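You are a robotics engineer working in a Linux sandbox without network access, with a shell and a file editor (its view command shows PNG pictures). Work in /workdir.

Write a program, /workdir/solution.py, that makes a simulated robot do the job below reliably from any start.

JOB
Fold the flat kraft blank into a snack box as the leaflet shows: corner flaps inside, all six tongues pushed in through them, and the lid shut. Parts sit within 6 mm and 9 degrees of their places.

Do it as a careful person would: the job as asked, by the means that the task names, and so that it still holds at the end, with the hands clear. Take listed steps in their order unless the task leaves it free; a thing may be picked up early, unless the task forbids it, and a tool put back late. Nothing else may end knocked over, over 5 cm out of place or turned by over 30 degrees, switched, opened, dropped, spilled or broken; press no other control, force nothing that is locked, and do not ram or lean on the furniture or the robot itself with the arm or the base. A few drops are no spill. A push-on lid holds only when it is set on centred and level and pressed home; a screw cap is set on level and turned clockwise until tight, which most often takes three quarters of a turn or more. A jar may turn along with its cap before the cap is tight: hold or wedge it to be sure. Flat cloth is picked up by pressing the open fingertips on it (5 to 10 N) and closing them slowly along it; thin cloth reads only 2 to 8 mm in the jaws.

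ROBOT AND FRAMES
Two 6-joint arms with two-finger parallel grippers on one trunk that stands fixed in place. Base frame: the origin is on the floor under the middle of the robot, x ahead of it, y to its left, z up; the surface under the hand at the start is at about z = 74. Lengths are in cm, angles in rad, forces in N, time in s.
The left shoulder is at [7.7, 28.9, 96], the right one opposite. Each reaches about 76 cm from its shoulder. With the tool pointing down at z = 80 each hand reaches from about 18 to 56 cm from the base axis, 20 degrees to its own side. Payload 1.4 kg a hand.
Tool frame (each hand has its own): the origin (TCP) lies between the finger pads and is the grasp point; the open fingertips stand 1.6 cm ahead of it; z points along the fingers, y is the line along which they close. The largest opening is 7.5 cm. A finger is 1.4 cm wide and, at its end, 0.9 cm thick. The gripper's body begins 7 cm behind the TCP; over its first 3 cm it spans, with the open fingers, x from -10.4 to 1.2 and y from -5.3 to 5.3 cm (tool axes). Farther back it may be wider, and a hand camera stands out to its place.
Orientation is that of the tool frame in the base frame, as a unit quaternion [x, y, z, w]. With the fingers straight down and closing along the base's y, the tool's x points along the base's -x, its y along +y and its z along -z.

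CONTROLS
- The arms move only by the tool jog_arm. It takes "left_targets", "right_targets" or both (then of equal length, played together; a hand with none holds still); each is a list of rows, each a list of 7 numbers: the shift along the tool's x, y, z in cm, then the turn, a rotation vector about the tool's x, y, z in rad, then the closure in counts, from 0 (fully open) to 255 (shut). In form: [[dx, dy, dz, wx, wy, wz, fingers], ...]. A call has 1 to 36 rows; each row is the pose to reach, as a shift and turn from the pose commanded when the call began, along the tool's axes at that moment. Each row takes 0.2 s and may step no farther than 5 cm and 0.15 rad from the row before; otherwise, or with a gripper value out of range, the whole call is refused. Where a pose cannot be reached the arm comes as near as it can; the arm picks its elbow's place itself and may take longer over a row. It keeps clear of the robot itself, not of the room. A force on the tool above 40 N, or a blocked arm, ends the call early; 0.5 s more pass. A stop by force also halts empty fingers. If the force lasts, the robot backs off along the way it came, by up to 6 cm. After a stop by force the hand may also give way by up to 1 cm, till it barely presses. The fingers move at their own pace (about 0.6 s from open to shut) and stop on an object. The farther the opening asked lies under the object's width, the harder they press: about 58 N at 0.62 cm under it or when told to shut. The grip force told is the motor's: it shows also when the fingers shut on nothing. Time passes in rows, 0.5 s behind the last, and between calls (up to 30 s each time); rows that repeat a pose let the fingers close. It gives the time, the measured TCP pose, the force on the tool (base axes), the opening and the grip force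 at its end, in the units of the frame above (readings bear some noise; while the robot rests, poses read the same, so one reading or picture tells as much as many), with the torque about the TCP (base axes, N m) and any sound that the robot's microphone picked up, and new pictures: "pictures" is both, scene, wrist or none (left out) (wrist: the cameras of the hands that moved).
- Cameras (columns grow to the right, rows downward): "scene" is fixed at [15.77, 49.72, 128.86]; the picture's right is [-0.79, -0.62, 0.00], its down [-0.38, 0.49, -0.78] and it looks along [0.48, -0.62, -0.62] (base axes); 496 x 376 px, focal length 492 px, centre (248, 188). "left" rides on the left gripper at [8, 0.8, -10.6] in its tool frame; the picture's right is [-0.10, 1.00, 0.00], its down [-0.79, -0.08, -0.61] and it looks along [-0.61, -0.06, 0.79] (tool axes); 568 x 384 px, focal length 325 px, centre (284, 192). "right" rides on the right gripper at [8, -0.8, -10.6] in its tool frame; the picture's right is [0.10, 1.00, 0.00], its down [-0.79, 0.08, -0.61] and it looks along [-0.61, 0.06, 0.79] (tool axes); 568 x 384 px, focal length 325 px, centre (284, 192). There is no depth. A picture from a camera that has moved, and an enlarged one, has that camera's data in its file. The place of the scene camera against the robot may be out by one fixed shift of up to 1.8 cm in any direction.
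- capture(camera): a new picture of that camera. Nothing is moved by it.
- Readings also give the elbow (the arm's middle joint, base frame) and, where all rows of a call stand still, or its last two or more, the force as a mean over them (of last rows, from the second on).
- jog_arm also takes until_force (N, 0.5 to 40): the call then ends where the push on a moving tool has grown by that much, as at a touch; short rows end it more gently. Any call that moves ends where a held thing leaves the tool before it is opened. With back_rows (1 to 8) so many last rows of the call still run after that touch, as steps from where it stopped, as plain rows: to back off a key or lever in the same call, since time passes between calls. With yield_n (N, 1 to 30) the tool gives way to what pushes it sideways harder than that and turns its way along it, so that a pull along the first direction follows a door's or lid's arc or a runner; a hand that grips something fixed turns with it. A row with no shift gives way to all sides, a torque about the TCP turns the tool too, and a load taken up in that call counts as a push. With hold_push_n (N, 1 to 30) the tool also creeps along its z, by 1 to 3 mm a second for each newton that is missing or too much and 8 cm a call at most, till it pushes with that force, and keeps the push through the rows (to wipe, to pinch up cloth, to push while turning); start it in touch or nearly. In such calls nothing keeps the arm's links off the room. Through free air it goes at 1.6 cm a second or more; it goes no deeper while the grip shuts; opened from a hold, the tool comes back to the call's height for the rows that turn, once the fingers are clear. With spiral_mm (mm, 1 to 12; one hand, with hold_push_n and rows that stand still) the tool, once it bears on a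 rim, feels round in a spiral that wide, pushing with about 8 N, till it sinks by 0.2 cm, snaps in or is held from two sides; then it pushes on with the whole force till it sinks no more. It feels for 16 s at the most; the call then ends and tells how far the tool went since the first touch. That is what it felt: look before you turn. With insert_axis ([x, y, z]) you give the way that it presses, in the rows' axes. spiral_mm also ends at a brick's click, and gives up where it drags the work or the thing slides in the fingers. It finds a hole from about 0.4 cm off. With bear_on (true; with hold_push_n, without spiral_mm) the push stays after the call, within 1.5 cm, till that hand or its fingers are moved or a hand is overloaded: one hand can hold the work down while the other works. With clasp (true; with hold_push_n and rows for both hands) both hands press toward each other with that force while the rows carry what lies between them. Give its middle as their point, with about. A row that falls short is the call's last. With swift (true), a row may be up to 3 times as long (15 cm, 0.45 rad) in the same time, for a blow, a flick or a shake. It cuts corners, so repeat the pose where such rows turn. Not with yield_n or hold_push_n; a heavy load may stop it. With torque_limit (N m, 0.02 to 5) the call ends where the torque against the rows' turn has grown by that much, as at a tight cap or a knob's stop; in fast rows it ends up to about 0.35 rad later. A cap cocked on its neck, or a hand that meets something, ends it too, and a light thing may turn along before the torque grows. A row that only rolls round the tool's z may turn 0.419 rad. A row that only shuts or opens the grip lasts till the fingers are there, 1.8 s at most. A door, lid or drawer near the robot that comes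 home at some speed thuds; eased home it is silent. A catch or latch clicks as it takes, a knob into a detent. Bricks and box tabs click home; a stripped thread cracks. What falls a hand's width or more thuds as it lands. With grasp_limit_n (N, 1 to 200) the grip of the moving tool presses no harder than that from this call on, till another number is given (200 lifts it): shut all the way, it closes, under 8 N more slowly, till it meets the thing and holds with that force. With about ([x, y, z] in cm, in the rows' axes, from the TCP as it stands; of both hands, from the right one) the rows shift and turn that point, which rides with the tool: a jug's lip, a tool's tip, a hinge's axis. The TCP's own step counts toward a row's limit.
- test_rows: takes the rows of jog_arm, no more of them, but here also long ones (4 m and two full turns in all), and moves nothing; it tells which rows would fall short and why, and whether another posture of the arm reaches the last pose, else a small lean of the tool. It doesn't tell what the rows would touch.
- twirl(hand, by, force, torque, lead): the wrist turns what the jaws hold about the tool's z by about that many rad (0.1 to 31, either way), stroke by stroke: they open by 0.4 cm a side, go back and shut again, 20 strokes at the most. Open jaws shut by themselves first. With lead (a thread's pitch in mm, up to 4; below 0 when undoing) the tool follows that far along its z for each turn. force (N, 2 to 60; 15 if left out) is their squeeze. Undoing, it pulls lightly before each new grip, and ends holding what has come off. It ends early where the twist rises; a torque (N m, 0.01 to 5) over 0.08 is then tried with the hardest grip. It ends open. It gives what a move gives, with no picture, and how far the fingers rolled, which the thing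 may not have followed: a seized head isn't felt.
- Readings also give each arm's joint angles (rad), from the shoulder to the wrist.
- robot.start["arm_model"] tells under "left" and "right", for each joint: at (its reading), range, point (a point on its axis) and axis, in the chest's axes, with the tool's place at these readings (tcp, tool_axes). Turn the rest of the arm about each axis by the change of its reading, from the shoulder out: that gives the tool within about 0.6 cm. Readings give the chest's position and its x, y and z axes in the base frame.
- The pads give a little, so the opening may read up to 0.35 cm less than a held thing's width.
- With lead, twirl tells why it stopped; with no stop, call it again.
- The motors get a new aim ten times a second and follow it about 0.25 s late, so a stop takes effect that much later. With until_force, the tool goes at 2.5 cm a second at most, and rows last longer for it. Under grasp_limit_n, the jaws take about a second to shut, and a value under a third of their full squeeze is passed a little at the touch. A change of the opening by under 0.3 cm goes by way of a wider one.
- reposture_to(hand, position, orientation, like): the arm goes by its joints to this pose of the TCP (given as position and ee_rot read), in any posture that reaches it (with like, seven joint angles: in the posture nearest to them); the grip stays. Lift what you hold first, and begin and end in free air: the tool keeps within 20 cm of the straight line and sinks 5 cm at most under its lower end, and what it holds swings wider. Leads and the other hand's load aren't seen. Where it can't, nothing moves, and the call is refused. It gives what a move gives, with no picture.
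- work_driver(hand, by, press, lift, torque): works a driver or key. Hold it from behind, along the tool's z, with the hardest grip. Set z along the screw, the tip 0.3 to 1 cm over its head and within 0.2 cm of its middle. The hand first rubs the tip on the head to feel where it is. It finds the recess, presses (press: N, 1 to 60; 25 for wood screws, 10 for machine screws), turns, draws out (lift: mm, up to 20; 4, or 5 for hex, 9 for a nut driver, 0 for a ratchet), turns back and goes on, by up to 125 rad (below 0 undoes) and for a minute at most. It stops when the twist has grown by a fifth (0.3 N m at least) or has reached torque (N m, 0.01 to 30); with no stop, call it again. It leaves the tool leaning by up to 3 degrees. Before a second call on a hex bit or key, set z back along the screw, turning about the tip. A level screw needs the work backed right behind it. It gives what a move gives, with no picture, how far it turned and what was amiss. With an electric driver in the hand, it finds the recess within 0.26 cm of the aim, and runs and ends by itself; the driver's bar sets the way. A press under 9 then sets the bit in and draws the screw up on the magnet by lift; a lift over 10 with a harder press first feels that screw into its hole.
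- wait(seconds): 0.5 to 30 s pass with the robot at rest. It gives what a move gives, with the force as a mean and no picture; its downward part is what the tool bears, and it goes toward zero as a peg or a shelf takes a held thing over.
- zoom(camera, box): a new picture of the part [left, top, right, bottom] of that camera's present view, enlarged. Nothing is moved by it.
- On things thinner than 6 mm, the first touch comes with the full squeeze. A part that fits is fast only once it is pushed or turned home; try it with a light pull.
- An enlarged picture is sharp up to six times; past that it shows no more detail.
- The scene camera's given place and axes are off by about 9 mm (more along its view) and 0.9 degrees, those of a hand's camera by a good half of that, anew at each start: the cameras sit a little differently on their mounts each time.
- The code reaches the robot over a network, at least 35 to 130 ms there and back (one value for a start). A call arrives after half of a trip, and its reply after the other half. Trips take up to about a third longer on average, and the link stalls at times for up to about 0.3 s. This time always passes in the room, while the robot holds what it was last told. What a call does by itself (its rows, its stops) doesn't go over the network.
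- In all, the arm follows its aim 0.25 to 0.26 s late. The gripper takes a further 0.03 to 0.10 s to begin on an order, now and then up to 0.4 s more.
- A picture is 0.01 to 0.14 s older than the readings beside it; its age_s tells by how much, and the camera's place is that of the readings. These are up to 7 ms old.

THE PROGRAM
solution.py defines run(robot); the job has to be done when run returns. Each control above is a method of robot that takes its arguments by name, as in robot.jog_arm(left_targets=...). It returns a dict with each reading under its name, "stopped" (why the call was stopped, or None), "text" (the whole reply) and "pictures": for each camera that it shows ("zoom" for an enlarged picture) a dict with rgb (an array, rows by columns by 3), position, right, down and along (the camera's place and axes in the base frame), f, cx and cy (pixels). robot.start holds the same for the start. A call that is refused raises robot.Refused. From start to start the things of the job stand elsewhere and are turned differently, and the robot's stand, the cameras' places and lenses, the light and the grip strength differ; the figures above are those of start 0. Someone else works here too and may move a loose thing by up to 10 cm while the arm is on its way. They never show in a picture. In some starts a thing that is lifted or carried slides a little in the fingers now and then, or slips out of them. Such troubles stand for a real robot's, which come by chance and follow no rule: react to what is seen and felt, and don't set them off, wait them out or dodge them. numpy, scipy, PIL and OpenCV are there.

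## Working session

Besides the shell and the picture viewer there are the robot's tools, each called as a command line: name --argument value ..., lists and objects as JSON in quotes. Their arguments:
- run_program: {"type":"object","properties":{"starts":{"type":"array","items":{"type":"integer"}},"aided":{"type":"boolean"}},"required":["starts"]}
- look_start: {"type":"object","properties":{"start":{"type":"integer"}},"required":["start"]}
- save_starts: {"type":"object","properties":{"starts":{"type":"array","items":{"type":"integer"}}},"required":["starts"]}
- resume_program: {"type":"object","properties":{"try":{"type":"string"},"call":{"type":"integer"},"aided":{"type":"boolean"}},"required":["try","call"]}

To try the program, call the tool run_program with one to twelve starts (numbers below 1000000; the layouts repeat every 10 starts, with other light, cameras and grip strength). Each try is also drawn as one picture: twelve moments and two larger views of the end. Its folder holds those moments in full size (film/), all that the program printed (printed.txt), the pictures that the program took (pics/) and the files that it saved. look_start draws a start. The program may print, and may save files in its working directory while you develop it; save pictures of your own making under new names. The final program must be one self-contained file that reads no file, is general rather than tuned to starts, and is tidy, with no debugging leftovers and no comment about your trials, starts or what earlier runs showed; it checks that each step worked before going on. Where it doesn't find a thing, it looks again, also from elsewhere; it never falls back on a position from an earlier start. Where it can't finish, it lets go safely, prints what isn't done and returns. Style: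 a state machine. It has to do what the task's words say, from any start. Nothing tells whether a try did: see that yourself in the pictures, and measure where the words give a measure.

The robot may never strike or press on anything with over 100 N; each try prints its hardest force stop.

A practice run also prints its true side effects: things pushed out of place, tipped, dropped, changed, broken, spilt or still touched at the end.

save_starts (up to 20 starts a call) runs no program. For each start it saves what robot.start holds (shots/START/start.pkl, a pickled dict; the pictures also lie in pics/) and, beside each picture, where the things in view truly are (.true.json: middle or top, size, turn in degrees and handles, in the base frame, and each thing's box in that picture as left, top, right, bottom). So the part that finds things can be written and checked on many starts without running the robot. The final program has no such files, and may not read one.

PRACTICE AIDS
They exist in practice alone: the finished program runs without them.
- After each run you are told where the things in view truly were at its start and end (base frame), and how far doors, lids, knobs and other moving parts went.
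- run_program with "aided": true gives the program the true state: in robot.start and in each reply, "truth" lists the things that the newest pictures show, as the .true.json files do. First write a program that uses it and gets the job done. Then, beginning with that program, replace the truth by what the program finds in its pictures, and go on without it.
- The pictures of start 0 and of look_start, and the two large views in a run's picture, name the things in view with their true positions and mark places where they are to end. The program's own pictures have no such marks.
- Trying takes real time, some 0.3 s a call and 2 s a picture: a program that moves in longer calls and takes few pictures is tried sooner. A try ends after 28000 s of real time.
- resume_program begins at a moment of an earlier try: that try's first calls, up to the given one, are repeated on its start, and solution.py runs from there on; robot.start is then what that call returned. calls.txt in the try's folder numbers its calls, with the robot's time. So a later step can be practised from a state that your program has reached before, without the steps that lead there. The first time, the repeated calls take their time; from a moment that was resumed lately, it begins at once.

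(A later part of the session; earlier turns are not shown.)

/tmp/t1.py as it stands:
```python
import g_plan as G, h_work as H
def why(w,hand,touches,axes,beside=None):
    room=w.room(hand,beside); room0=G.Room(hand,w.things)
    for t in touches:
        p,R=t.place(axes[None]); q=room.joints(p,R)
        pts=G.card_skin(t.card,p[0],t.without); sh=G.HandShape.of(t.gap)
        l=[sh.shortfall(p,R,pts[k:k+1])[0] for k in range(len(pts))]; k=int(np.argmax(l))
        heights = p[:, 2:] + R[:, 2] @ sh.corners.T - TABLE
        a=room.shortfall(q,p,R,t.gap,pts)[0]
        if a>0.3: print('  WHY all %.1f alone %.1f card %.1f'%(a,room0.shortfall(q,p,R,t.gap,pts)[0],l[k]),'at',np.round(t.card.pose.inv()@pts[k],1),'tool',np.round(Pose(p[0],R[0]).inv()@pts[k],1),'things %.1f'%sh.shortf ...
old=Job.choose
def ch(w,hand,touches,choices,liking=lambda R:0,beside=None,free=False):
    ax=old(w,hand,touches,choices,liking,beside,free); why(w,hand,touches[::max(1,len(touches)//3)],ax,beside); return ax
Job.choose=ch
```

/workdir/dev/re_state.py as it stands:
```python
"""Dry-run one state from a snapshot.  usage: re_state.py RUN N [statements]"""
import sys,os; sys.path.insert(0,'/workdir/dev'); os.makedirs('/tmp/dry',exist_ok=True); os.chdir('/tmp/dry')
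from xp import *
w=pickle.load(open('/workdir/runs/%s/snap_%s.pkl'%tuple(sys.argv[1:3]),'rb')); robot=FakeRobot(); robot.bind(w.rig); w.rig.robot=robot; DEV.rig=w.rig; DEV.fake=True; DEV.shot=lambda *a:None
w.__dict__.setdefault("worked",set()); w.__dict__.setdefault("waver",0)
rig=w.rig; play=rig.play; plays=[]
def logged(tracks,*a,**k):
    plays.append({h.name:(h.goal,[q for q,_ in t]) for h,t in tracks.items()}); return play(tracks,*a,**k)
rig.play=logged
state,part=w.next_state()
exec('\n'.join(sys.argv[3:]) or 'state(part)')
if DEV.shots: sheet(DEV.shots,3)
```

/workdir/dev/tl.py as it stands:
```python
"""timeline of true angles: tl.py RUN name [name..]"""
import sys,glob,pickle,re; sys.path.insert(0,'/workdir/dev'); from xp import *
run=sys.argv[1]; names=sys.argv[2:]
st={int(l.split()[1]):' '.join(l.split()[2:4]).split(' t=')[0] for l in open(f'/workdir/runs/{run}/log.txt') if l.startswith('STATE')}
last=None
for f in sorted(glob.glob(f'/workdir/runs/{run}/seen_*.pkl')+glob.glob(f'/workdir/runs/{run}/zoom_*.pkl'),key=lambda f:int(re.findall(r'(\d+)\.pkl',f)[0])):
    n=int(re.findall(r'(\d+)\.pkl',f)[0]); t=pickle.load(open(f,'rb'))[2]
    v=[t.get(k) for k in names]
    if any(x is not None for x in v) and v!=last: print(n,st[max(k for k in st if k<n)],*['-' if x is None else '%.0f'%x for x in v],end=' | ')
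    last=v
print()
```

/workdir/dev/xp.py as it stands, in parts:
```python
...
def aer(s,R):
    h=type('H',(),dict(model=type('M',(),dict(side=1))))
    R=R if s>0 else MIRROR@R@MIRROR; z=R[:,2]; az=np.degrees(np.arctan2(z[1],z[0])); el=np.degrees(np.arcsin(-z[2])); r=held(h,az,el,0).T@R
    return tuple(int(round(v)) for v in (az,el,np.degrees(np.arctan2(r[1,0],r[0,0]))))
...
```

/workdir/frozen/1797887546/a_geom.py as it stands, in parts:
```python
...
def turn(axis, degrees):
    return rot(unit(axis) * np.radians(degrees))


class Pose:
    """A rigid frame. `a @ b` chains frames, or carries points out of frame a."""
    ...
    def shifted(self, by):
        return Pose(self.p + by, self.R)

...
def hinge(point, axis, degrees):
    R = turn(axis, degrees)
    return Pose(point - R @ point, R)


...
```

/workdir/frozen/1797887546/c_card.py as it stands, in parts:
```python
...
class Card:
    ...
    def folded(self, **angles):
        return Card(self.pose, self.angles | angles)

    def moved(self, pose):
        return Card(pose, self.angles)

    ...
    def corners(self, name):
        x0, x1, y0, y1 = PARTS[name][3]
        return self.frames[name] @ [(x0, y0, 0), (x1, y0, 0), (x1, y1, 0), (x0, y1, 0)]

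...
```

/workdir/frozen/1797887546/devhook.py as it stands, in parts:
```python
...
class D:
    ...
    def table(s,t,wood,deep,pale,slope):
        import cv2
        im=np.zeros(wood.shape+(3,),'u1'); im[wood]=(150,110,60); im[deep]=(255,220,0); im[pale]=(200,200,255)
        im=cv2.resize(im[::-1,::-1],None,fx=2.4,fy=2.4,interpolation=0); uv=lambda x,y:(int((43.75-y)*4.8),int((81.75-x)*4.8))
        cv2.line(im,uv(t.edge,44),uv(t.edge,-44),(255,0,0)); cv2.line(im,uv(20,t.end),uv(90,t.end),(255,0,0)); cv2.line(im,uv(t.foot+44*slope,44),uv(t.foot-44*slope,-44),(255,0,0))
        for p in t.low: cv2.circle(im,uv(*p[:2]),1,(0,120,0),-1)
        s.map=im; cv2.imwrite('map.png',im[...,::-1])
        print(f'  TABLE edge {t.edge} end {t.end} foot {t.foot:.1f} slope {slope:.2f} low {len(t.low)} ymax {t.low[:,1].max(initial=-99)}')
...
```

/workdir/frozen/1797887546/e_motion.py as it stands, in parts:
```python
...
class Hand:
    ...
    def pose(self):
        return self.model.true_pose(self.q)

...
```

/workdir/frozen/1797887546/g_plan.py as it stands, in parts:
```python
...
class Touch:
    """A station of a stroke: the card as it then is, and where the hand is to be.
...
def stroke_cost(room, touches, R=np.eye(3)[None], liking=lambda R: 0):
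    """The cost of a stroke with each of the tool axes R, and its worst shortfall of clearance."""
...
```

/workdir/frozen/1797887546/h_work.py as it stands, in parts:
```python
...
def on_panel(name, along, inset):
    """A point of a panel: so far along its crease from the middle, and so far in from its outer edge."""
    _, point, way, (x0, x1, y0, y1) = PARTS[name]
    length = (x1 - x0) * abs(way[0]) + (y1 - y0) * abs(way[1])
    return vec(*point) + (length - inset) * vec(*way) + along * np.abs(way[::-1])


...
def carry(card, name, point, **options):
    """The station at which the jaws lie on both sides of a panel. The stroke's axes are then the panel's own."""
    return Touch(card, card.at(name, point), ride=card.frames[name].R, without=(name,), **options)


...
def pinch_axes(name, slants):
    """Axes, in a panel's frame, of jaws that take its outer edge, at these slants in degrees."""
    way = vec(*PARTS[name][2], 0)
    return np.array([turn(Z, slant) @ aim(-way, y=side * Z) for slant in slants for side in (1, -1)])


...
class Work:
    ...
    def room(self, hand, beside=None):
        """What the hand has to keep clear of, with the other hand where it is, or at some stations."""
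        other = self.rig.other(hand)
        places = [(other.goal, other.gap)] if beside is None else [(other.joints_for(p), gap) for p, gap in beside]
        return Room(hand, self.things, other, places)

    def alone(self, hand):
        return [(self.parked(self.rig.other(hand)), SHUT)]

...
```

```bash
cd /workdir; for s in 40 41 42 43 44 45 46 47 48 49; do echo "== $s"; grep "TROUBLE\|FINAL\|Not done" runs/077_start$s/log.txt | cut -c1-330 | uniq | sed 's/floor=8. front=8. //' | awk '{k=$3$4$5$6$7$8; if(k!=l) print; l=k}'; done; python3 dev/cr.py 077 s | tail -12
```

```text
== 40
TROUBLE 263 the card is not where it was < bend_tongues crease sight
FINAL OK lid=91 lip=83 wallL=90 frontflapL=90? backflapL=90 skirtL=86 lidflapL=91 fronttongueL=70? backtongueL=67? lidtongueL=34 wallR=90 frontflapR=90 backflapR=90 skirtR=90 lidflapR=92 fronttongueR=67? backtongueR=64? lidtongueR=33 ([46.8, 1.2, 74.0], 179.0, 0)
== 41
FINAL BAD fronttongueL lid=91 lip=83 wallL=90 frontflapL=90? backflapL=90 skirtL=89 lidflapL=91 fronttongueL=24? backtongueL=66? lidtongueL=32 wallR=90 frontflapR=90 backflapR=90 skirtR=90 lidflapR=92 fronttongueR=66? backtongueR=65? lidtongueR=35 ([51.8, 4.9, 74.0], 180.0, 0)
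== 42
TROUBLE 738 the left hand has no way to reach the card < tuck_flap choose
FINAL OK lid=91 lip=84 wallL=88 frontflapL=90? backflapL=89 skirtL=89 lidflapL=91 fronttongueL=65? backtongueL=66? lidtongueL=28 wallR=90 frontflapR=90 backflapR=90 skirtR=88 lidflapR=92 fronttongueR=68? backtongueR=69? lidtongueR=34 ([51.4, 6.6, 74.0], 178.0, 0)
== 43
FINAL OK lid=91 lip=83 wallL=90 frontflapL=90? backflapL=90 skirtL=85 lidflapL=91 fronttongueL=66? backtongueL=67? lidtongueL=34 wallR=90 frontflapR=90 backflapR=90 skirtR=90 lidflapR=92 fronttongueR=69? backtongueR=70? lidtongueR=36 ([45.9, 8.6, 74.0], 178.0, 0)
== 44
TROUBLE 774 the left hand has no way to reach the card < tuck_flap choose
Not done: shut lid, and the steps after it.
FINAL BAD lid,lidtongueR lid=3 lip=84 wallL=87? frontflapL=89 backflapL=89 skirtL=86 lidflapL=93 fronttongueL=69 backtongueL=66 lidtongueL=40 wallR=90 frontflapR=90 backflapR=90 skirtR=91 lidflapR=91 fronttongueR=66 backtongueR=67 lidtongueR=20 ([50.9, 2.1, 74.0], 178.0, 0)
== 45
TROUBLE 741 the left hand has no way to reach the card < shut_lid choose
Not done: shut lid, and the steps after it.
FINAL BAD lid,lidtongueR lid=2 lip=83 wallL=90 frontflapL=90 backflapL=90 skirtL=89 lidflapL=92 fronttongueL=67 backtongueL=66 lidtongueL=42 wallR=90 frontflapR=90 backflapR=90 skirtR=90 lidflapR=93 fronttongueR=70 backtongueR=69 lidtongueR=47 ([45.9, -1.2, 74.0], 178.0, 0)
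== 46
TROUBLE 776 the left hand has no way to reach the card < shut_lid choose
Not done: shut lid, and the steps after it.
FINAL BAD lid lid=2 lip=84 wallL=90 frontflapL=90 backflapL=90 skirtL=88 lidflapL=96 fronttongueL=67 backtongueL=68 lidtongueL=44 wallR=90 frontflapR=90 backflapR=90 skirtR=91 lidflapR=94 fronttongueR=67 backtongueR=65 lidtongueR=40 ([46.4, -1.7, 74.0], 177.0, 0)
== 47
FINAL BAD skirtR lid=91 lip=83 wallL=90 frontflapL=90? backflapL=90 skirtL=88 lidflapL=92 fronttongueL=66? backtongueL=67? lidtongueL=39 wallR=90 frontflapR=90 backflapR=90 skirtR=78 lidflapR=89 fronttongueR=70? backtongueR=68? lidtongueR=41 ([47.3, 0.1, 74.0], 178.0, 0)
== 48
FINAL OK lid=91 lip=83 wallL=90 frontflapL=90? backflapL=90 skirtL=82 lidflapL=91 fronttongueL=66? backtongueL=68? lidtongueL=37 wallR=90 frontflapR=90 backflapR=90 skirtR=82 lidflapR=92 fronttongueR=64? backtongueR=69? lidtongueR=38 ([47.2, 4.8, 74.0], 177.0, 0)
== 49
FINAL OK lid=91 lip=83 wallL=90 frontflapL=90? backflapL=90 skirtL=85 lidflapL=92 fronttongueL=64? backtongueL=68? lidtongueL=36 wallR=90 frontflapR=90 backflapR=90 skirtR=90 lidflapR=92 fronttongueR=65? backtongueR=66? lidtongueR=34 ([46.7, 6.3, 74.0], 180.0, 0)
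44 frontR (0.6,0.1) 0 | [ 0.05 -0.21 -0.01] 78.2 | 75.1/44.1 g0.52 [ 0.02 -0.07 -0.16] | 84.9/84.3 | 74.6/50.9 | 65.5(64.5)
46 frontR (0.6,0.1) 0 | [-0.07 -0.22 -0.03] 80.4 | 80.7/82.2 g0.53 [ 0.1 -0.06 0.11] | 88.8/94.0 | 74.3/49.0 | 63.5(64.4)
47 frontR (0.6,0.1) 0 | [ 0.02 -0.13 -0.1 ] 79.7 | 78.4/75.8 g0.51 [-0.04 -0.06 -0.04] | 86.8/91.0 | 74.9/? | 66.5(66.7)
48 frontR (0.6,0.1) 0 | [ 0.05 -0.22 -0.1 ] 80.8 | 77.4/65.1 g0.49 [-0.07 -0.03 -0.17] | 83.7/77.5 | 75.4/52.0 | 61.5(61.4)
40 frontR (0.6,0.2) 0 | [-0.23 0.55 0.14] 75.2 |  |  |  | 
41 frontR (0.6,0.2) 0 | [-0.01 -0.16 -0.07] 78.8 | 69.8/59.1 g0.4 [ 0.06 0.51 -0.27] | 84.3/84.3 | 74.2/53.0 | 64.5(66.2)
43 frontR (0.6,0.2) 0 | [-0.02 -0.15 -0.06] 78.4 | 74.9/72.3 g0.49 [ 0.04 0.12 -0.13] | 86.9/89.5 | 75.3/52.7 | 66.5(68.1)
45 frontR (0.6,0.2) 0 | [-0.02 -0.21 -0.01] 79.6 | 78.8/79.2 g0.51 [ 0.11 -0.04 0.04] | 86.5/92.0 | 73.8/53.4 | 67.5(67.3)
49 frontR (0.6,0.2) 0 | [-0.15 0.06 -0.07] 78.7 | 77.0/71.2 g0.5 [ 0.07 0.07 -0.12] | 87.5/85.6 | 75.5/49.0 | 65.5(64.7)
40 frontR (0.6,0.3) 0 | [-0.29 0.41 -0.03] 79.0 |  |  |  | 
40 frontR (0.6,0.3) 0 | [-0.07 -0.13 -0.11] 81.0 | 92.8/0.3 g0.0 [-0.06 -0.07 -0.2 ] | 102.0/0.3 | 105.9/3.9 | -1.5(1.0)
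40 frontR (0.6,0.3) 1 | [-0. 0.08 -0.09] 74.8 | 74.9/72.7 g0.53 [ 0.09 -0.09 0.03] | 88.1/87.0 | 73.1/52.6 | 66.5(67.2)
```

```bash
cd /workdir; cat > /tmp/t2.py <<'EOF'
import warnings; warnings.simplefilter('ignore')
c0=w.card; mid=c0.corners('floor').mean(0); yaw0=np.degrees(np.arctan2(c0.pose.R[1,0],c0.pose.R[0,0]))
print(mid,yaw0,w.table.edge); h=w.rig.left; room=w.room(h,[(Pose((28,-36,97),DOWN),SHUT)])
for x in (44,47,49,51):
 for y in (-2,3,8,13):
  out=[]
  for yaw in (160,170,178,186):
    card=c0.moved(hinge(mid,Z,yaw-yaw0).shifted(vec(x,y,mid[2])-mid)@c0.pose)
    for wall in ('wallR','wallL'):
        stations=[carry(card, wall, on_panel(wall, -0.9, 1.1), gap=4.5)]
        choices = pinch_axes(wall, range(-50, 51, 5)); choices = choices[choices[:, :2, 0] @ PARTS[wall][2] < 0]
        cost,worst=stroke_cost(room,stations,choices); out.append('%4.1f'%cost.min())
    across=card.pose.R[:,0]
    cards = [card.folded(lid=angle) for angle in np.linspace(card.angles["lid"], 90, 10)]
    stations = [Touch(state, state.creases["lip"][0], gap=2, lead=(0, 0, -0.9), without=("lid", "lip"),
                          ride=turn(across, np.interp(state.angles["lid"], (0, 90), (-25, 10)))) for state in cards]
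    cost,worst=stroke_cost(room,stations,np.array([turn(card.pose.R[:, 2], lean) @ aim(-Z, x=way * across) for lean in range(-40, 41, 5) for way in (1, -1)]))
    k=np.argmin(cost); out.append('%4.1f(%3d,%d) |'%(cost[k],-40+5*(k//2),k%2))
  print(x,'%3d'%y,*out)
EOF
python3 dev/re_state.py 077_start44 $(grep "STATE.*shut_lid" runs/077_start44/log.txt | head -1 | cut -d' ' -f2) "exec(open('/tmp/t2.py').read())"
```

```text
[50.47  2.34 74.01] 178.5080208836514 41.0
44  -2 -0.2  inf -0.2(-35,0) | -0.2 -0.3 -0.1(-40,0) | -0.2 -0.3  inf(-40,0) | -0.2 -0.3  inf(-40,0) |
44   3 -0.2  inf -0.2(-35,0) | -0.2 -0.3 -0.2(-35,0) | -0.2 -0.3 -0.2(-40,0) | -0.2 -0.3  0.7(-40,0) |
44   8 -0.2  0.4 -0.2(-20,0) | -0.2 -0.3 -0.2(-35,0) | -0.2 -0.3 -0.2(-35,0) | -0.2 -0.3 -0.2(-35,0) |
44  13  0.1  0.4 -0.2(-15,0) | -0.2 -0.1 -0.2(-20,0) | -0.2 -0.1 -0.2(-35,0) | -0.2 -0.3 -0.2(-35,0) |
47  -2 -0.2  inf -0.2(-40,0) | -0.2  inf  inf(-40,0) | -0.2 -0.3  inf(-40,0) | -0.2 -0.3  inf(-40,0) |
47   3 -0.2  inf -0.2(-35,0) | -0.2  0.0 -0.2(-35,0) | -0.2 -0.3 -0.1(-40,0) | -0.2 -0.3  inf(-40,0) |
47   8 -0.2  inf -0.2(-20,0) | -0.2 -0.2 -0.2(-35,0) | -0.2 -0.3 -0.2(-35,0) | -0.2 -0.3 -0.2(-40,0) |
47  13  0.1  inf -0.2(-15,0) | -0.2  0.2 -0.2(-20,0) | -0.2 -0.1 -0.2(-35,0) | -0.2 -0.1 -0.2(-35,0) |
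49  -2 -0.2  inf -0.2(-40,0) | -0.2  inf  inf(-40,0) | -0.2  0.2  inf(-40,0) | -0.2 -0.3  inf(-40,0) |
49   3 -0.2  inf -0.2(-35,0) | -0.2  inf -0.2(-40,0) | -0.2 -0.2  0.1(-40,0) | -0.2 -0.3  inf(-40,0) |
49   8 -0.2  inf -0.2(-35,0) | -0.2  inf -0.2(-35,0) | -0.2 -0.3 -0.2(-35,0) | -0.2 -0.3 -0.2(-40,0) |
49  13  0.2  inf -0.2(-20,0) | -0.2  inf -0.2(-35,0) | -0.2 -0.0 -0.2(-35,0) | -0.2 -0.1 -0.2(-35,0) |
51  -2 -0.2  inf -0.1(-40,0) | -0.2  inf  inf(-40,0) | -0.2  inf  inf(-40,0) | -0.2 -0.2  inf(-40,0) |
51   3 -0.2  inf -0.2(-35,0) | -0.2  inf -0.2(-40,0) | -0.2  inf  inf(-40,0) | -0.2 -0.3  inf(-40,0) |
51   8 -0.2  inf -0.2(-35,0) | -0.2  inf -0.2(-35,0) | -0.2  inf -0.2(-40,0) | -0.2 -0.3  0.2(-40,0) |
51  13  0.2  inf -0.2(-20,0) | -0.2  inf -0.2(-35,0) | -0.2  inf -0.2(-35,0) | -0.2 -0.1 -0.2(-35,0) |
```

```bash
cd /workdir; t(){ python3 dev/tl.py "$@" | tr '|' '\n' | uniq -f1 | tr '\n' '|'; echo; }; t 077_start41 fronttongueL frontflapL wallL; grep -A12 "STATE.*\(roll_up\|shut_wall\|slide_out\|tuck_flap\)" runs/077_start41/log.txt | grep "STATE\|door\|squeezed\|tucked\|SEEN\|rolled" | cut -c1-220; echo; t 077_start47 skirtR lidflapR lidtongueR lip;  t 077_start48 skirtR lidflapR lidtongueR skirtL lidflapL lidtongueL lip; t 077_start44 skirtR lidflapR lidtongueR lip; grep "poked\|taken" runs/077_start4[4578]/log.txt | cut -c10-170
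```

```text
104 place -0 - 25 | 132 set_corner_flap frontflapL -0 89 25 | 160 set_corner_flap frontflapR -0 89 25 | 188 set_corner_flap backflapL -0 89 25 | 280 bend_tongues wallR -0 88 25 | 308 lean_wall wallR -0 88 25 | 373 bend_tongues wallL 68 89 77 | 400 lean_wall wallL 68 89 63 | 445 roll_up 69 89 82 | 466 shut_wall wallR - 89 82 | 486 slide_out - 94 90 | 516 set_skirt skirtR - 90 90 | 599 set_lid_flap lidflapR - 90 90 | 655 set_lid_flap lidflapL - 90 90 | 682 set_skirt skirtL - 90 90 | 728 push_lid_tongue lidtongueR 69 90 90 | 770 push_lid_tongue lidtongueL 70 90 90 | 790 stand_up 70 90 - | 823 tuck_flap frontflapL 9 90 90 | 839 shut_lid 24 90 90 | 866 press_lip - - 90 | |
STATE 400 roll_up  t=578 cpu=40
   rolled [ 0.14 -0.2  -0.12] [-0.15 -0.09 -0.3 ]
   rolled floor=90.6 front=91.1 wallL=65.0 wallR=63.8 box=[46.7, 7.0] 88 t91 
STATE 445 shut_wall wallR t=645 cpu=47
   door floor=90.6 front=91.1 wallR=81.7 frontflapR=89.5 backflapR=89.0 box=[49.9, 7.2] 90 t91 
  SEEN 466 t=668 (1063, 1110) [55.8  7.8] 90.7
STATE 466 slide_out  t=668 cpu=49
   squeezed floor=88.2 front=88.7 wallL=90.5 wallR=90.5 frontflapL=94.6 frontflapR=106.2 backflapL=93.3 backflapR=95.1 box=[50.3, 7.3] 90 t88 
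  SEEN 486 t=692 (1335, 1403) [68.6  4.2] 89.3 lid=0 frontflapL=90(94) backflapL=95? frontflapR=106 backflapR=93(90)
STATE 486 set_skirt skirtR t=692 cpu=51
  SEEN 516 t=726 (1313, 1410) [68.7  4.1] 88.7 backflapR=93(90) skirtR=85
STATE 516 set_skirt skirtR t=726 cpu=54
  SEEN 543 t=762 (1310, 1404) [68.7  4.1] 88.7 backflapR=93(90) skirtR=91
STATE 543 set_skirt skirtL t=763 cpu=56
STATE 790 tuck_flap frontflapR t=1201 cpu=76
   tucked wallR=90.4 frontflapR=90.0 fronttongueR=?  gap=0.18 off=[0.02 0.01 0.  ]
  SEEN 808 t=1235 (692, 799) [51.3  0.5] 178.0 backflapL=90? lidtongueL=34(40) backflapR=90 lidtongueR=36(44)
STATE 808 tuck_flap frontflapL t=1235 cpu=78
   tucked wallL=90.2 frontflapL=89.8 fronttongueL=9.4  gap=0.2 off=[-0.05  0.15 -0.73]
  SEEN 823 t=1254 (717, 818) [51.1  0.5] 177.9 fronttongueL=69(9) lidtongueL=34(40) lidtongueR=37(44)
STATE 823 shut_lid  t=1254 cpu=79
  SEEN 839 t=1280 (590, 656) [51.9 -0.2] -179.8 floor=84(89) front=82(89) lip=84 fronttongueL=69(24) lidtongueL=34(28) wallR=83(90) lidtongueR=37(28)
STATE 839 press_lip  t=1280 cpu=81
  SEEN 866 t=1312 (592, 662) [51.9 -0.2] -179.7 floor=84(89) front=82(89) wallR=83(90)

106 place 12 -0 -0 12 | 157 set_corner_flap frontflapL 12 - - - | 304 bend_tongues wallR 12 - -0 - | 307 bend_tongues wallR 12 - -0 12 | 327 lean_wall wallR 12 - - - | 399 bend_tongues wallL 12 - - - | 402 bend_tongues wallL 12 - -0 12 | 423 lean_wall wallL 12 - - - | 502 slide_out 12 0 -0 12 | 530 set_skirt skirtR 85 0 -0 12 | 559 set_skirt skirtL 85 0 -0 12 | 586 set_lid_flap lidflapR 85 94 -0 5 | 613 set_lid_flap lidflapL 85 94 -0 5 | 687 push_lid_tongue lidtongueR 83 92 40 83 | 730 push_lid_tongue lidtongueL 82 91 40 83 | 750 stand_up 78 89 41 83 | 768 tuck_flap frontflapR 78 89 41 83 | 783 tuck_flap frontflapL 78 89 41 83 |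 799 shut_lid 78 89 41 83 | 826 press_lip 78 - - 83 | |
102 place 12 -0 -0 12 -0 -0 12 | 154 set_corner_flap frontflapL 12 - -0 12 - -0 - | 300 bend_tongues wallR 12 - -0 12 -0 -0 - | 308 bend_tongues wallR 12 - -0 12 -0 -0 12 | 328 lean_wall wallR 12 - -0 12 -0 -0 - | 394 bend_tongues wallL 12 - - 12 - -0 - | 401 bend_tongues wallL 12 -0 -0 12 - -0 12 | 421 lean_wall wallL 12 - - 12 - - - | 461 roll_up 12 - -0 12 -0 -0 - | 499 slide_out 12 -0 -0 12 0 -0 12 | 527 set_skirt skirtR 88 -0 -0 12 0 -0 12 | 555 set_skirt skirtL 88 -0 -0 88 0 -0 12 | 583 set_lid_flap lidflapR 88 95 -0 88 1 -0 5 | 613 set_lid_flap lidflapL 88 95 -0 88 96 -0 5 | 657 push_lid_tongue lidtongueR 84 94 42 88 96 -0 83 | 697 push_lid_tongue lidtongueL 83 93 41 85 93 39 83 | 718 stand_up 82 93 41 84 92 40 83 | 735 tuck_flap frontflapR 82 93 41 84 92 40 83 | 754 tuck_flap frontflapL 82 93 41 84 92 40 83 | 770 shut_lid 82 92 37 82 91 36 83 | 798 press_lip 82 - - 82 91 37 83 | |
100 place 12 -0 -0 12 | 126 set_corner_flap frontflapL 12 - -0 - | 281 bend_tongues wallR 12 - -0 12 | 302 lean_wall wallR 12 - -0 - | 363 bend_tongues wallL 12 - - - | 370 bend_tongues wallL 12 - -0 12 | 390 lean_wall wallL 12 - - - | 435 roll_up 12 - -0 - | 474 slide_out 12 -0 -0 12 | 503 set_skirt skirtR 84 -0 -0 12 | 530 set_skirt skirtR 88 -0 -0 12 | 558 set_skirt skirtL 88 -0 -0 12 | 594 set_lid_flap lidflapR 88 3 -0 6 | 622 set_lid_flap lidflapR 88 94 -0 5 | 650 set_lid_flap lidflapL 88 94 -0 5 | 693 push_lid_tongue lidtongueR 90 93 44 83 | 736 push_lid_tongue lidtongueL 90 93 44 83 | 758 stand_up 91 91 18 84 | 773 tuck_flap frontflapR 91 91 20 84 | 880 look_again 91 91 - 84 | 893 look_again 91 91 20 84 | |
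start44/log.txt:   taken lip=36.5 lidflapL=95.9 lidflapR=93.4 skirtL=88.9 skirtR=87.3 box=[64.2, -1.1] 90 t77 
start44/log.txt:   poked lip=91.6 skirtR=90.8 lidtongueR=75.1 lidflapR=93.5  gap=7.5 off=[-0.19 -0.18  0.04]
start44/log.txt:   taken lip=90.3 lidflapL=95.9 lidflapR=93.1 skirtL=88.9 skirtR=89.8 box=[63.2, -1.0] 91 t88 
start44/log.txt:   poked lip=91.3 skirtL=91.0 lidtongueL=75.9 lidflapL=99.5  gap=7.49 off=[-0.17  0.17  0.12]
start45/log.txt:   taken lip=36.4 lidflapL=93.6 lidflapR=93.0 skirtL=85.8 skirtR=91.9 box=[58.5, -3.3] 89 t78 
start45/log.txt:   poked lip=91.6 skirtR=90.9 lidtongueR=86.8 lidflapR=93.2  gap=7.48 off=[-0.1  -0.22  0.09]
start45/log.txt:   taken lip=90.2 lidflapL=93.5 lidflapR=92.9 skirtL=85.7 skirtR=90.2 box=[57.8, -3.0] 90 t88 
start45/log.txt:   poked lip=91.7 skirtL=90.6 lidtongueL=74.0 lidflapL=96.3  gap=7.47 off=[-0.23  0.23  0.09]
start47/log.txt:   taken lip=36.7 lidflapL=93.4 lidflapR=94.1 skirtL=84.8 skirtR=86.5 box=[59.2, -0.6] 90 t76 
start47/log.txt:   poked lip=91.6 skirtR=90.9 lidtongueR=74.3 lidflapR=97.2  gap=7.49 off=[-0.17 -0.22  0.12]
start47/log.txt:   taken lip=90.2 lidflapL=93.4 lidflapR=92.0 skirtL=84.7 skirtR=82.4 box=[58.3, -0.5] 90 t88 
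start47/log.txt:   poked lip=91.2 skirtL=90.9 lidtongueL=89.4 lidflapL=94.2  gap=7.47 off=[-0.11  0.08  0.1 ]
start48/log.txt:   taken lip=35.9 lidflapL=95.7 lidflapR=95.2 skirtL=88.1 skirtR=89.9 box=[59.3, 4.6] 89 t76 
start48/log.txt:   poked lip=91.6 skirtR=90.9 lidtongueR=74.4 lidflapR=97.1  gap=7.47 off=[-0.23 -0.15  0.12]
start48/log.txt:   taken lip=90.3 lidflapL=95.6 lidflapR=92.9 skirtL=88.1 skirtR=82.8 box=[58.4, 4.8] 90 t88 
start48/log.txt:   poked lip=90.5 skirtL=90.9 lidtongueL=72.5 lidflapL=97.8  gap=7.51 off=[-0.13  0.2   0.12]
```

```bash
cd /workdir; n=$(grep "STATE.*stand_up" runs/077_start44/log.txt | head -1 | cut -d' ' -f2); grep -A3 "STATE.*stand_up" runs/077_start44/log.txt | cut -c1-200; python3 dev/re_state.py 077_start44 $n "DEV.verbose=True" "w.stand_up(None)" | head -3;  for s in 41 42 45; do n=$(grep "STATE.*stand_up" runs/077_start$s/log.txt | head -1 | cut -d' ' -f2); python3 dev/re_state.py 077_start$s $n "DEV.verbose=True" "w.stand_up(None)" | head -1; done; grep "tucked\|LAG" runs/077_start4*/log.txt | cut -c10-150; python3 dev/cr.py 077 s | head -40 | cut -c1-140
```

```text
STATE 741 stand_up  t=1103 cpu=74
   choose L (1, 35, -1) 7.6/2.1
   stood lid=8.5 lip=84.2 skirtL=85.5 skirtR=90.8 box=[51.4, 1.9] 160 t8 
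  SEEN 758 t=1142 (686, 771) [49.1 -3.2] 160.0 lip=81(84) backflapL=92(89) lidflapL=96(93) lidtongueL=36(40) backflapR=92(89) lidtongueR=37(18)
   choose L (1, 35, -1) 7.6/2.1
   choose L (-65, 78, 0) -0.3/-2.6
   choose R (-65, 62, 0) 0.0/-0.4
   choose L (-1, 45, 0) 0.2/-0.3
   choose L (-1, 45, -1) 0.2/-0.3
   choose L (0, 45, 0) -0.1/-0.5
start40/log.txt:   LAG left [-0.19  0.12 -0.69] 1003
start40/log.txt:   LAG right [-0.4  -0.13 -0.53] 1010
start40/log.txt:   LAG left [ 0.16 -0.34  0.38] 1015
start40/log.txt:   LAG left [ 0.45  0.32 -0.24] 1055
start40/log.txt:   LAG left [ 0.14  0.22 -0.47] 1062
start40/log.txt:   LAG right [-0.59 -0.13  0.18] 1066
start40/log.txt:   LAG left [ 0.2   0.16 -0.43] 1087
start40/log.txt:   LAG left [0.53 0.02 0.06] 1110
start40/log.txt:   tucked wallR=90.4 frontflapR=90.0 fronttongueR=?  gap=0.18 off=[ 0.    0.11 -0.19]
start40/log.txt:   tucked wallL=90.4 frontflapL=90.0 fronttongueL=70.0  gap=0.17 off=[ 0.    0.08 -0.2 ]
start40/log.txt:   LAG right [0.31 0.23 0.37] 1111
start41/log.txt:   LAG left [-0.15  0.23 -0.46] 1025
start41/log.txt:   tucked wallR=90.4 frontflapR=90.0 fronttongueR=?  gap=0.18 off=[0.02 0.01 0.  ]
start41/log.txt:   tucked wallL=90.2 frontflapL=89.8 fronttongueL=9.4  gap=0.2 off=[-0.05  0.15 -0.73]
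start42/log.txt:   LAG right [-0.13 -0.16 -0.67] 1009
start42/log.txt:   LAG right [-0.51 -0.32 -0.55] 1034
start42/log.txt:   LAG right [-0.35 -0.33  0.31] 1039
start42/log.txt:   LAG right [-0.4  -0.1  -0.37] 1080
start42/log.txt:   LAG left [-0.1   0.21 -0.47] 1093
start42/log.txt:   tucked wallR=90.4 frontflapR=90.0 fronttongueR=?  gap=0.18 off=[-0.01  0.26 -0.28]
start43/log.txt:   LAG right [-0.19 -0.26 -0.39] 1021
start43/log.txt:   tucked wallR=90.2 frontflapR=89.8 fronttongueR=68.7  gap=0.18 off=[-0.28  0.1  -0.15]
start43/log.txt:   tucked wallL=90.3 frontflapL=89.9 fronttongueL=66.5  gap=0.18 off=[-0.02  0.02 -0.05]
start44/log.txt:   tucked wallR=90.4 frontflapR=90.0 fronttongueR=65.5  gap=0.19 off=[-0.39  0.08 -0.3 ]
start45/log.txt:   tucked wallR=90.4 frontflapR=90.0 fronttongueR=?  gap=0.17 off=[-0.    0.01 -0.23]
start45/log.txt:   tucked wallL=90.2 frontflapL=89.8 fronttongueL=?  gap=0.2 off=[ 0.02  0.04 -0.11]
start46/log.txt:   LAG left [-0.07  0.12 -0.48] 1010
start46/log.txt:   LAG right [-0.41 -0.34 -0.51] 1009
start46/log.txt:   LAG right [-0.23 -0.18 -0.44] 1010
start46/log.txt:   LAG left [-0.44  0.13 -0.8 ] 1022
start46/log.txt:   LAG left [ 0.53 -0.28  0.44] 1045
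start46/log.txt:   LAG left [-0.09  0.17 -0.56] 1070
start46/log.txt:   tucked wallR=90.2 frontflapR=89.9 fronttongueR=?  gap=0.2 off=[-0.06  0.09 -0.13]
start46/log.txt:   tucked wallL=90.4 frontflapL=90.0 fronttongueL=?  gap=0.14 off=[ 0.01 -0.04 -0.23]
start46/log.txt:   LAG left [ 1.61 -1.5   0.52] 1124
start46/log.txt:   LAG left [-2.1   1.8   1.89] 1
start47/log.txt:   LAG right [-0.16 -0.02 -0.47] 1010
start47/log.txt:   tucked wallR=90.2 frontflapR=89.8 fronttongueR=?  gap=0.16 off=[-0.12  0.06 -0.24]
start47/log.txt:   tucked wallL=90.3 frontflapL=89.9 fronttongueL=66.0  gap=0.16 off=[ 0.03 -0.11 -0.22]
start48/log.txt:   LAG left [-0.08  0.1  -0.49] 1003
start48/log.txt:   LAG right [-0.14 -0.05 -0.54] 1011
start48/log.txt:   tucked wallR=90.4 frontflapR=90.0 fronttongueR=?  gap=0.13 off=[-0.12  0.02  0.03]
start48/log.txt:   tucked wallL=90.2 frontflapL=89.9 fronttongueL=?  gap=0.17 off=[-0.07  0.07 -0.15]
start49/log.txt:   tucked wallR=90.4 frontflapR=90.0 fronttongueR=64.7  gap=0.18 off=[-0.06  0.07 -0.21]
start49/log.txt:   tucked wallL=90.4 frontflapL=90.0 fronttongueL=64.3  gap=0.17 off=[-0.03  0.07 -0.39]
41 backL (0.6,0.1) 0 | [-0.04 0.06 0.04] 74.5 | 75.3/77.4 g0.53 [ 0.06 0.07 -0. ] | 88.1/88.5 | 76.9/49.8 | 67.5(65.8)
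43 backL (0.6,0.1) 0 | [ 0. -0. 0.01] 75.1 | 76.6/77.0 g0.56 [0.13 0.08 0.07] | 88.8/87.8 | 75.0/54.8 | 66.5(66.8)
47 backL (0.6,0.1) 0 | [-0.08 0.06 -0.01] 74.1 | 71.0/72.4 g0.49 [-0.1 -0.15 -0.09] | 88.7/91.2 | 74.1/50.3 | 65.5(65.0)
40 backL (0.6,0.2) 0 | [-0.08 0.02 -0.01] 75.4 | 76.2/51.7 g0.57 [0.14 0.04 0.08] | 88.5/93.7 | 75.6/50.5 | 66.5(66.0)
42 backL (0.6,0.2) 0 | [-0.04 0.22 0.11] 73.5 | 71.1/70.5 g0.5 [-0.08 -0.05 -0.03] | 89.4/88.4 | 71.3/51.2 | 66.5(65.6)
45 backL (0.6,0.2) 0 | [-0.07 -0.06 0.12] 74.0 | 70.5/68.5 g0.48 [-0.06 -0.19 -0.11] | 89.2/87.3 | 75.0/51.9 | 65.5(64.3)
48 backL (0.6,0.2) 0 | [-0.1 0.02 0.07] 73.5 | 75.9/78.5 g0.56 [0.04 0.22 0.13] | 91.0/92.0 | 76.1/50.6 | 66.5(66.2)
49 backL (0.6,0.2) 0 | [-0.13 0.25 -0.07] 74.4 | 69.6/64.3 g0.49 [-0.06 -0.19 -0.19] | 88.6/85.8 | 76.6/52.9 | 65.5(66.1)
44 backL (0.6,0.3) 0 | [-0.15 0.23 0.06] 73.3 | 71.3/82.2 g0.5 [-0.03 -0.1 0.07] | 89.9/99.0 | 74.7/46.1 | 65.5(64.0)
46 backL (0.6,0.3) 0 | [-0.02 0.1 0.03] 74.9 | 75.8/84.3 g0.53 [0.04 0.08 0.09] | 90.2/98.7 | 75.9/49.0 | 66.5(66.5)
45 backR (0.6,0.1) 0 | [-0.01 -0.15 0.04] 73.5 | 72.1/83.6 g0.42 [0.03 0.07 0.06] | 89.5/98.3 | 75.6/50.5 | 66.5(67.1)
48 backR (0.6,0.1) 0 | [ 0.23 -0.08 -0.05] 75.1 | 76.5/50.7 g0.54 [ 0.02 -0.14 0.02] | 88.0/92.0 | 77.9/50.3 | 66.5(67.1)
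49 backR (0.6,0.1) 0 | [-0.02 -0.15 -0.08] 75.3 | 75.3/57.5 g0.55 [ 0.17 -0.06 0.05] | 89.5/98.2 | 74.7/46.9 | 65.5(64.7)
40 backR (0.6,0.2) 0 | [-0.06 -0.09 -0.13] 81.8 | 80.1/45.4 g0.54 [ 0.02 -0.04 0.01] | 86.4/83.7 | 74.5/53.2 | 64.5(63.8)
46 backR (0.6,0.2) 0 | [ 0.04 -0.23 0.01] 74.1 | 74.0/49.3 g0.57 [ 0.01 -0.05 -0.01] | 89.4/88.9 | 74.9/48.4 | 65.5(64.4)
47 backR (0.6,0.2) 0 | [-0.06 -0.09 -0.04] 74.7 | 75.0/82.3 g0.53 [ 0.14 -0.05 0.07] | 90.5/96.6 | 76.0/50.1 | 66.5(66.4)
41 backR (0.6,0.3) 0 | [-0.05 -0.21 -0.03] 74.1 | 71.1/78.4 g0.5 [ 0.05 0.14 -0.08] | 87.8/98.4 | 75.0/46.9 | 64.5(64.7)
42 backR (0.6,0.3) 0 | [ 0.06 -0.06 0.01] 75.0 | 74.0/85.0 g0.52 [0.14 0.15 0.02] | 90.5/103.7 | 75.3/50.7 | 68.5(68.4)
43 backR (0.6,0.3) 0 | [ 0.01 -0.14 -0.06] 74.9 | 72.5/86.3 g0.48 [ 0.06 0.22 -0.02] | 89.8/102.5 | 75.3/53.0 | 68.5(68.6)
44 backR (0.6,0.3) 0 | [ 0.07 -0.17 0. ] 74.5 | 73.9/17.2 g0.8 [-0.01 -0.03 -0.11] | 88.4/102.5 | 75.0/49.2 | 65.5(65.8)
40 frontL (0.6,0.1) 0 | [-0.07 0.05 -0.04] 80.2 | 80.6/55.2 g0.52 [0.14 0.06 0.04] | 85.4/90.0 | 75.3/53.1 | 68.5(68.3)
41 frontL (0.6,0.1) 0 | [-0.06 0.04 0.03] 80.4 | 80.8/76.8 g0.55 [0.04 0.06 0.02] | 89.2/90.7 | 74.3/53.9 | 68.5(68.5)
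42 frontL (0.6,0.1) 0 | [0. 0.16 0.07] 81.1 | 80.1/68.4 g0.54 [0.08 0.08 0.03] | 85.5/81.1 | 73.3/55.2 | 64.5(64.3)
43 frontL (0.6,0.1) 0 | [ 0.04 0.04 -0.08] 80.0 | 78.8/70.8 g0.47 [ 0.09 -0.02 -0.06] | 86.8/84.0 | 74.9/54.4 | 65.5(66.5)
45 frontL (0.6,0.2) 0 | [-0.12 0.12 0.02] 80.1 | 78.8/73.8 g0.51 [0.15 0.03 0.02] | 88.0/90.3 | 73.6/48.3 | 65.5(64.7)
46 frontL (0.6,0.2) 0 | [-0.04 -0.08 -0.01] 80.4 | 78.1/67.2 g0.51 [ 0.16 -0.15 -0.05] | 85.1/81.0 | 74.7/51.9 | 63.5(64.2)
48 frontL (0.6,0.2) 0 | [-0.16 0.2 0.02] 80.5 | 79.0/? g0.5 [0.13 0.04 0.03] | 85.7/86.0 | 73.2/? | 62.5(63.8)
49 frontL (0.6,0.2) 0 | [-0.04 0.02 -0.04] 81.0 | 81.9/72.5 g0.55 [ 0.11 0.08 -0.02] | 88.3/84.7 | 74.5/58.5 | 62.5(61.9)
44 frontL (0.6,0.3) 0 | [-0.07 0.16 0. ] 79.8 | 77.4/73.9 g0.5 [ 0.1 -0.03 -0.02] | 86.5/89.0 | 73.1/54.8 | 68.5(67.3)
47 frontL (0.6,0.3) 0 | [-0.12 0.19 -0.05] 78.6 | 72.4/71.7 g0.45 [ 0.04 -0.34 -0.15] | 86.7/93.6 | 74.3/? | 65.5(63.4)
42 frontR (0.6,0.1) 0 | [ 0.08 -0.12 -0.03] 79.4 | 78.4/85.0 g0.51 [0.08 0.02 0.01] | 87.6/98.6 | 74.9/52.2 | 67.5(67.4)
44 frontR (0.6,0.1) 0 | [ 0.05 -0.21 -0.01] 78.2 | 75.1/44.1 g0.52 [ 0.02 -0.07 -0.16] | 84.9/84.3 | 74.6/50.9 | 65.5(64.5)
46 frontR (0.6,0.1) 0 | [-0.07 -0.22 -0.03] 80.4 | 80.7/82.2 g0.53 [ 0.1 -0.06 0.11] | 88.8/94.0 | 74.3/49.0 | 63.5(64.4)
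47 frontR (0.6,0.1) 0 | [ 0.02 -0.13 -0.1 ] 79.7 | 78.4/75.8 g0.51 [-0.04 -0.06 -0.04] | 86.8/91.0 | 74.9/? | 66.5(66.7)
48 frontR (0.6,0.1) 0 | [ 0.05 -0.22 -0.1 ] 80.8 | 77.4/65.1 g0.49 [-0.07 -0.03 -0.17] | 83.7/77.5 | 75.4/52.0 | 61.5(61.4)
40 frontR (0.6,0.2) 0 | [-0.23 0.55 0.14] 75.2 |  |  |  | 
41 frontR (0.6,0.2) 0 | [-0.01 -0.16 -0.07] 78.8 | 69.8/59.1 g0.4 [ 0.06 0.51 -0.27] | 84.3/84.3 | 74.2/53.0 | 64.5(66.2)
43 frontR (0.6,0.2) 0 | [-0.02 -0.15 -0.06] 78.4 | 74.9/72.3 g0.49 [ 0.04 0.12 -0.13] | 86.9/89.5 | 75.3/52.7 | 66.5(68.1)
45 frontR (0.6,0.2) 0 | [-0.02 -0.21 -0.01] 79.6 | 78.8/79.2 g0.51 [ 0.11 -0.04 0.04] | 86.5/92.0 | 73.8/53.4 | 67.5(67.3)
49 frontR (0.6,0.2) 0 | [-0.15 0.06 -0.07] 78.7 | 77.0/71.2 g0.5 [ 0.07 0.07 -0.12] | 87.5/85.6 | 75.5/49.0 | 65.5(64.7)
numpy/_core/fromnumeric.py:3860: RuntimeWarning: Mean of empty slice.
  return _methods._mean(a, axis=axis, dtype=dtype,
numpy/_core/_methods.py:144: RuntimeWarning: invalid value encountered in divide
  ret = ret.dtype.type(ret / rcount)
numpy/_core/fromnumeric.py:3860: RuntimeWarning: Mean of empty slice.
  return _methods._mean(a, axis=axis, dtype=dtype,
numpy/_core/_methods.py:144: RuntimeWarning: invalid value encountered in divide
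  ret = ret.dtype.type(ret / rcount)
numpy/_core/fromnumeric.py:3860: RuntimeWarning: Mean of empty slice.
  return _methods._mean(a, axis=axis, dtype=dtype,
numpy/_core/_methods.py:144: RuntimeWarning: invalid value encountered in divide
  ret = ret.dtype.type(ret / rcount)
numpy/_core/fromnumeric.py:3860: RuntimeWarning: Mean of empty slice.
  return _methods._mean(a, axis=axis, dtype=dtype,
numpy/_core/_methods.py:144: RuntimeWarning: invalid value encountered in divide
  ret = ret.dtype.type(ret / rcount)
```

```bash
cd /workdir; cat > /tmp/t2.py <<'EOF'
import warnings; warnings.simplefilter('ignore')
self=w; card=w.card.folded(skirtR=90.5); hand=w.rig.left; room=w.room(hand,w.alone(hand)); print(card.pose.p,w.table.edge)
for swing in (58,66,74):
  out=[]
  for y in (0,4,8,11):
    edge = card.creases["floor"][0]
    end = vec(max(46,w.table.edge+9),y,TABLE+0.03) - 5.7 * turn(Z, swing)[:, 0]
    cards = [card.moved(hinge(edge, Z, swing * t).shifted(t * (end - edge)) @ hinge(edge, card.pose.R[:, 0], card.angles["floor"] * t) @ card.pose) for t in np.linspace(0, 1, 13)]
    stations = [carry(c, "skirtR", on_panel("skirtR", -1, 1.4), gap=2) for c in cards]
    choices=pinch_axes("skirtR", range(30, 56, 5))
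    cost,worst=stroke_cost(room,stations,choices); k=np.argmin(cost)
    out.append(f"y={y} {aer(1,stations[0].ride@choices[k])} {cost[k]:.1f}/{worst[k]:.1f}")
  print(swing,*out)
EOF
for s in 44 41 45 40 43; do n=$(grep "STATE.*stand_up" runs/077_start$s/log.txt | head -1 | cut -d' ' -f2); python3 dev/re_state.py 077_start$s $n "exec(open('/tmp/t2.py').read())"; done; n=$(grep "STATE.*stand_up" runs/077_start44/log.txt | head -1 | cut -d' ' -f2);python3 dev/re_state.py 077_start44 $n "exec(open('/tmp/t1.py').read())" "w.stand_up(None)" 2>&1 | head -5
```

```text
[68.42 -0.49 74.02] 41.0
58 y=0 (2, 35, 1) 7.6/2.2 y=4 (2, 40, 1) 3.0/0.8 y=8 (2, 45, 1) 0.3/-0.4 y=11 (2, 45, 1) 0.2/-0.4
66 y=0 (2, 35, 1) 7.7/2.2 y=4 (2, 45, 1) 0.4/-0.4 y=8 (2, 45, 1) 0.1/-0.4 y=11 (2, 45, 1) 0.0/-0.4
74 y=0 (2, 60, -179) inf/inf y=4 (2, 45, 1) 0.4/-0.4 y=8 (2, 45, 1) 0.1/-0.4 y=11 (2, 45, 1) -0.1/-0.4
[68.64  3.98 74.04] 41.5
58 y=0 (-1, 40, 1) 3.1/0.8 y=4 (-1, 40, 1) 2.9/0.8 y=8 (-1, 45, 1) 0.3/-0.4 y=11 (-1, 45, 1) 0.3/-0.4
66 y=0 (-1, 40, 1) 2.9/0.8 y=4 (-1, 45, 1) 0.2/-0.4 y=8 (-1, 45, 1) 0.0/-0.4 y=11 (-1, 45, 1) 0.0/-0.4
74 y=0 (-1, 45, 1) 0.4/-0.4 y=4 (-1, 45, 1) 0.1/-0.4 y=8 (-1, 45, 1) -0.1/-0.4 y=11 (-1, 45, 1) -0.1/-0.4
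[63.88 -2.98 74.03] 36.5
58 y=0 (0, 45, 1) -0.1/-0.5 y=4 (0, 45, 1) -0.1/-0.5 y=8 (1, 50, 1) -0.2/-0.6 y=11 (1, 50, 1) -0.2/-0.6
66 y=0 (0, 45, 1) -0.1/-0.5 y=4 (1, 50, 1) -0.2/-0.6 y=8 (1, 50, 1) -0.2/-0.6 y=11 (1, 50, 1) -0.2/-0.6
74 y=0 (1, 50, 1) -0.1/-0.6 y=4 (1, 50, 1) -0.2/-0.6 y=8 (1, 50, 1) -0.2/-0.6 y=11 (1, 50, 1) -0.2/-0.6
[63.28  0.23 74.02] 31.5
58 y=0 (1, 50, 1) -0.1/-0.4 y=4 (1, 50, 1) -0.1/-0.4 y=8 (1, 50, 1) -0.1/-0.4 y=11 (1, 50, 1) -0.1/-0.4
66 y=0 (1, 50, 1) -0.1/-0.4 y=4 (1, 50, 1) -0.1/-0.4 y=8 (1, 50, 1) -0.1/-0.4 y=11 (1, 50, 1) -0.1/-0.4
74 y=0 (1, 50, 1) -0.1/-0.4 y=4 (1, 50, 1) -0.1/-0.4 y=8 (1, 50, 1) -0.1/-0.4 y=11 (1, 50, 1) -0.1/-0.4
[62.97  8.87 74.02] 31.5
58 y=0 (1, 50, 1) -0.1/-0.4 y=4 (1, 50, 1) -0.1/-0.4 y=8 (1, 50, 1) -0.1/-0.4 y=11 (1, 50, 1) -0.1/-0.4
66 y=0 (1, 50, 1) -0.1/-0.4 y=4 (1, 50, 1) -0.1/-0.4 y=8 (1, 50, 1) -0.1/-0.4 y=11 (1, 50, 1) -0.1/-0.4
74 y=0 (1, 50, 1) -0.1/-0.4 y=4 (1, 50, 1) -0.1/-0.4 y=8 (1, 50, 1) -0.1/-0.4 y=11 (1, 50, 1) -0.1/-0.4
numpy/_core/fromnumeric.py:3860: RuntimeWarning: Mean of empty slice.
  return _methods._mean(a, axis=axis, dtype=dtype,
numpy/_core/_methods.py:144: RuntimeWarning: invalid value encountered in divide
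  ret = ret.dtype.type(ret / rcount)
   choose L (1, 35, -1) 7.6/2.1
```

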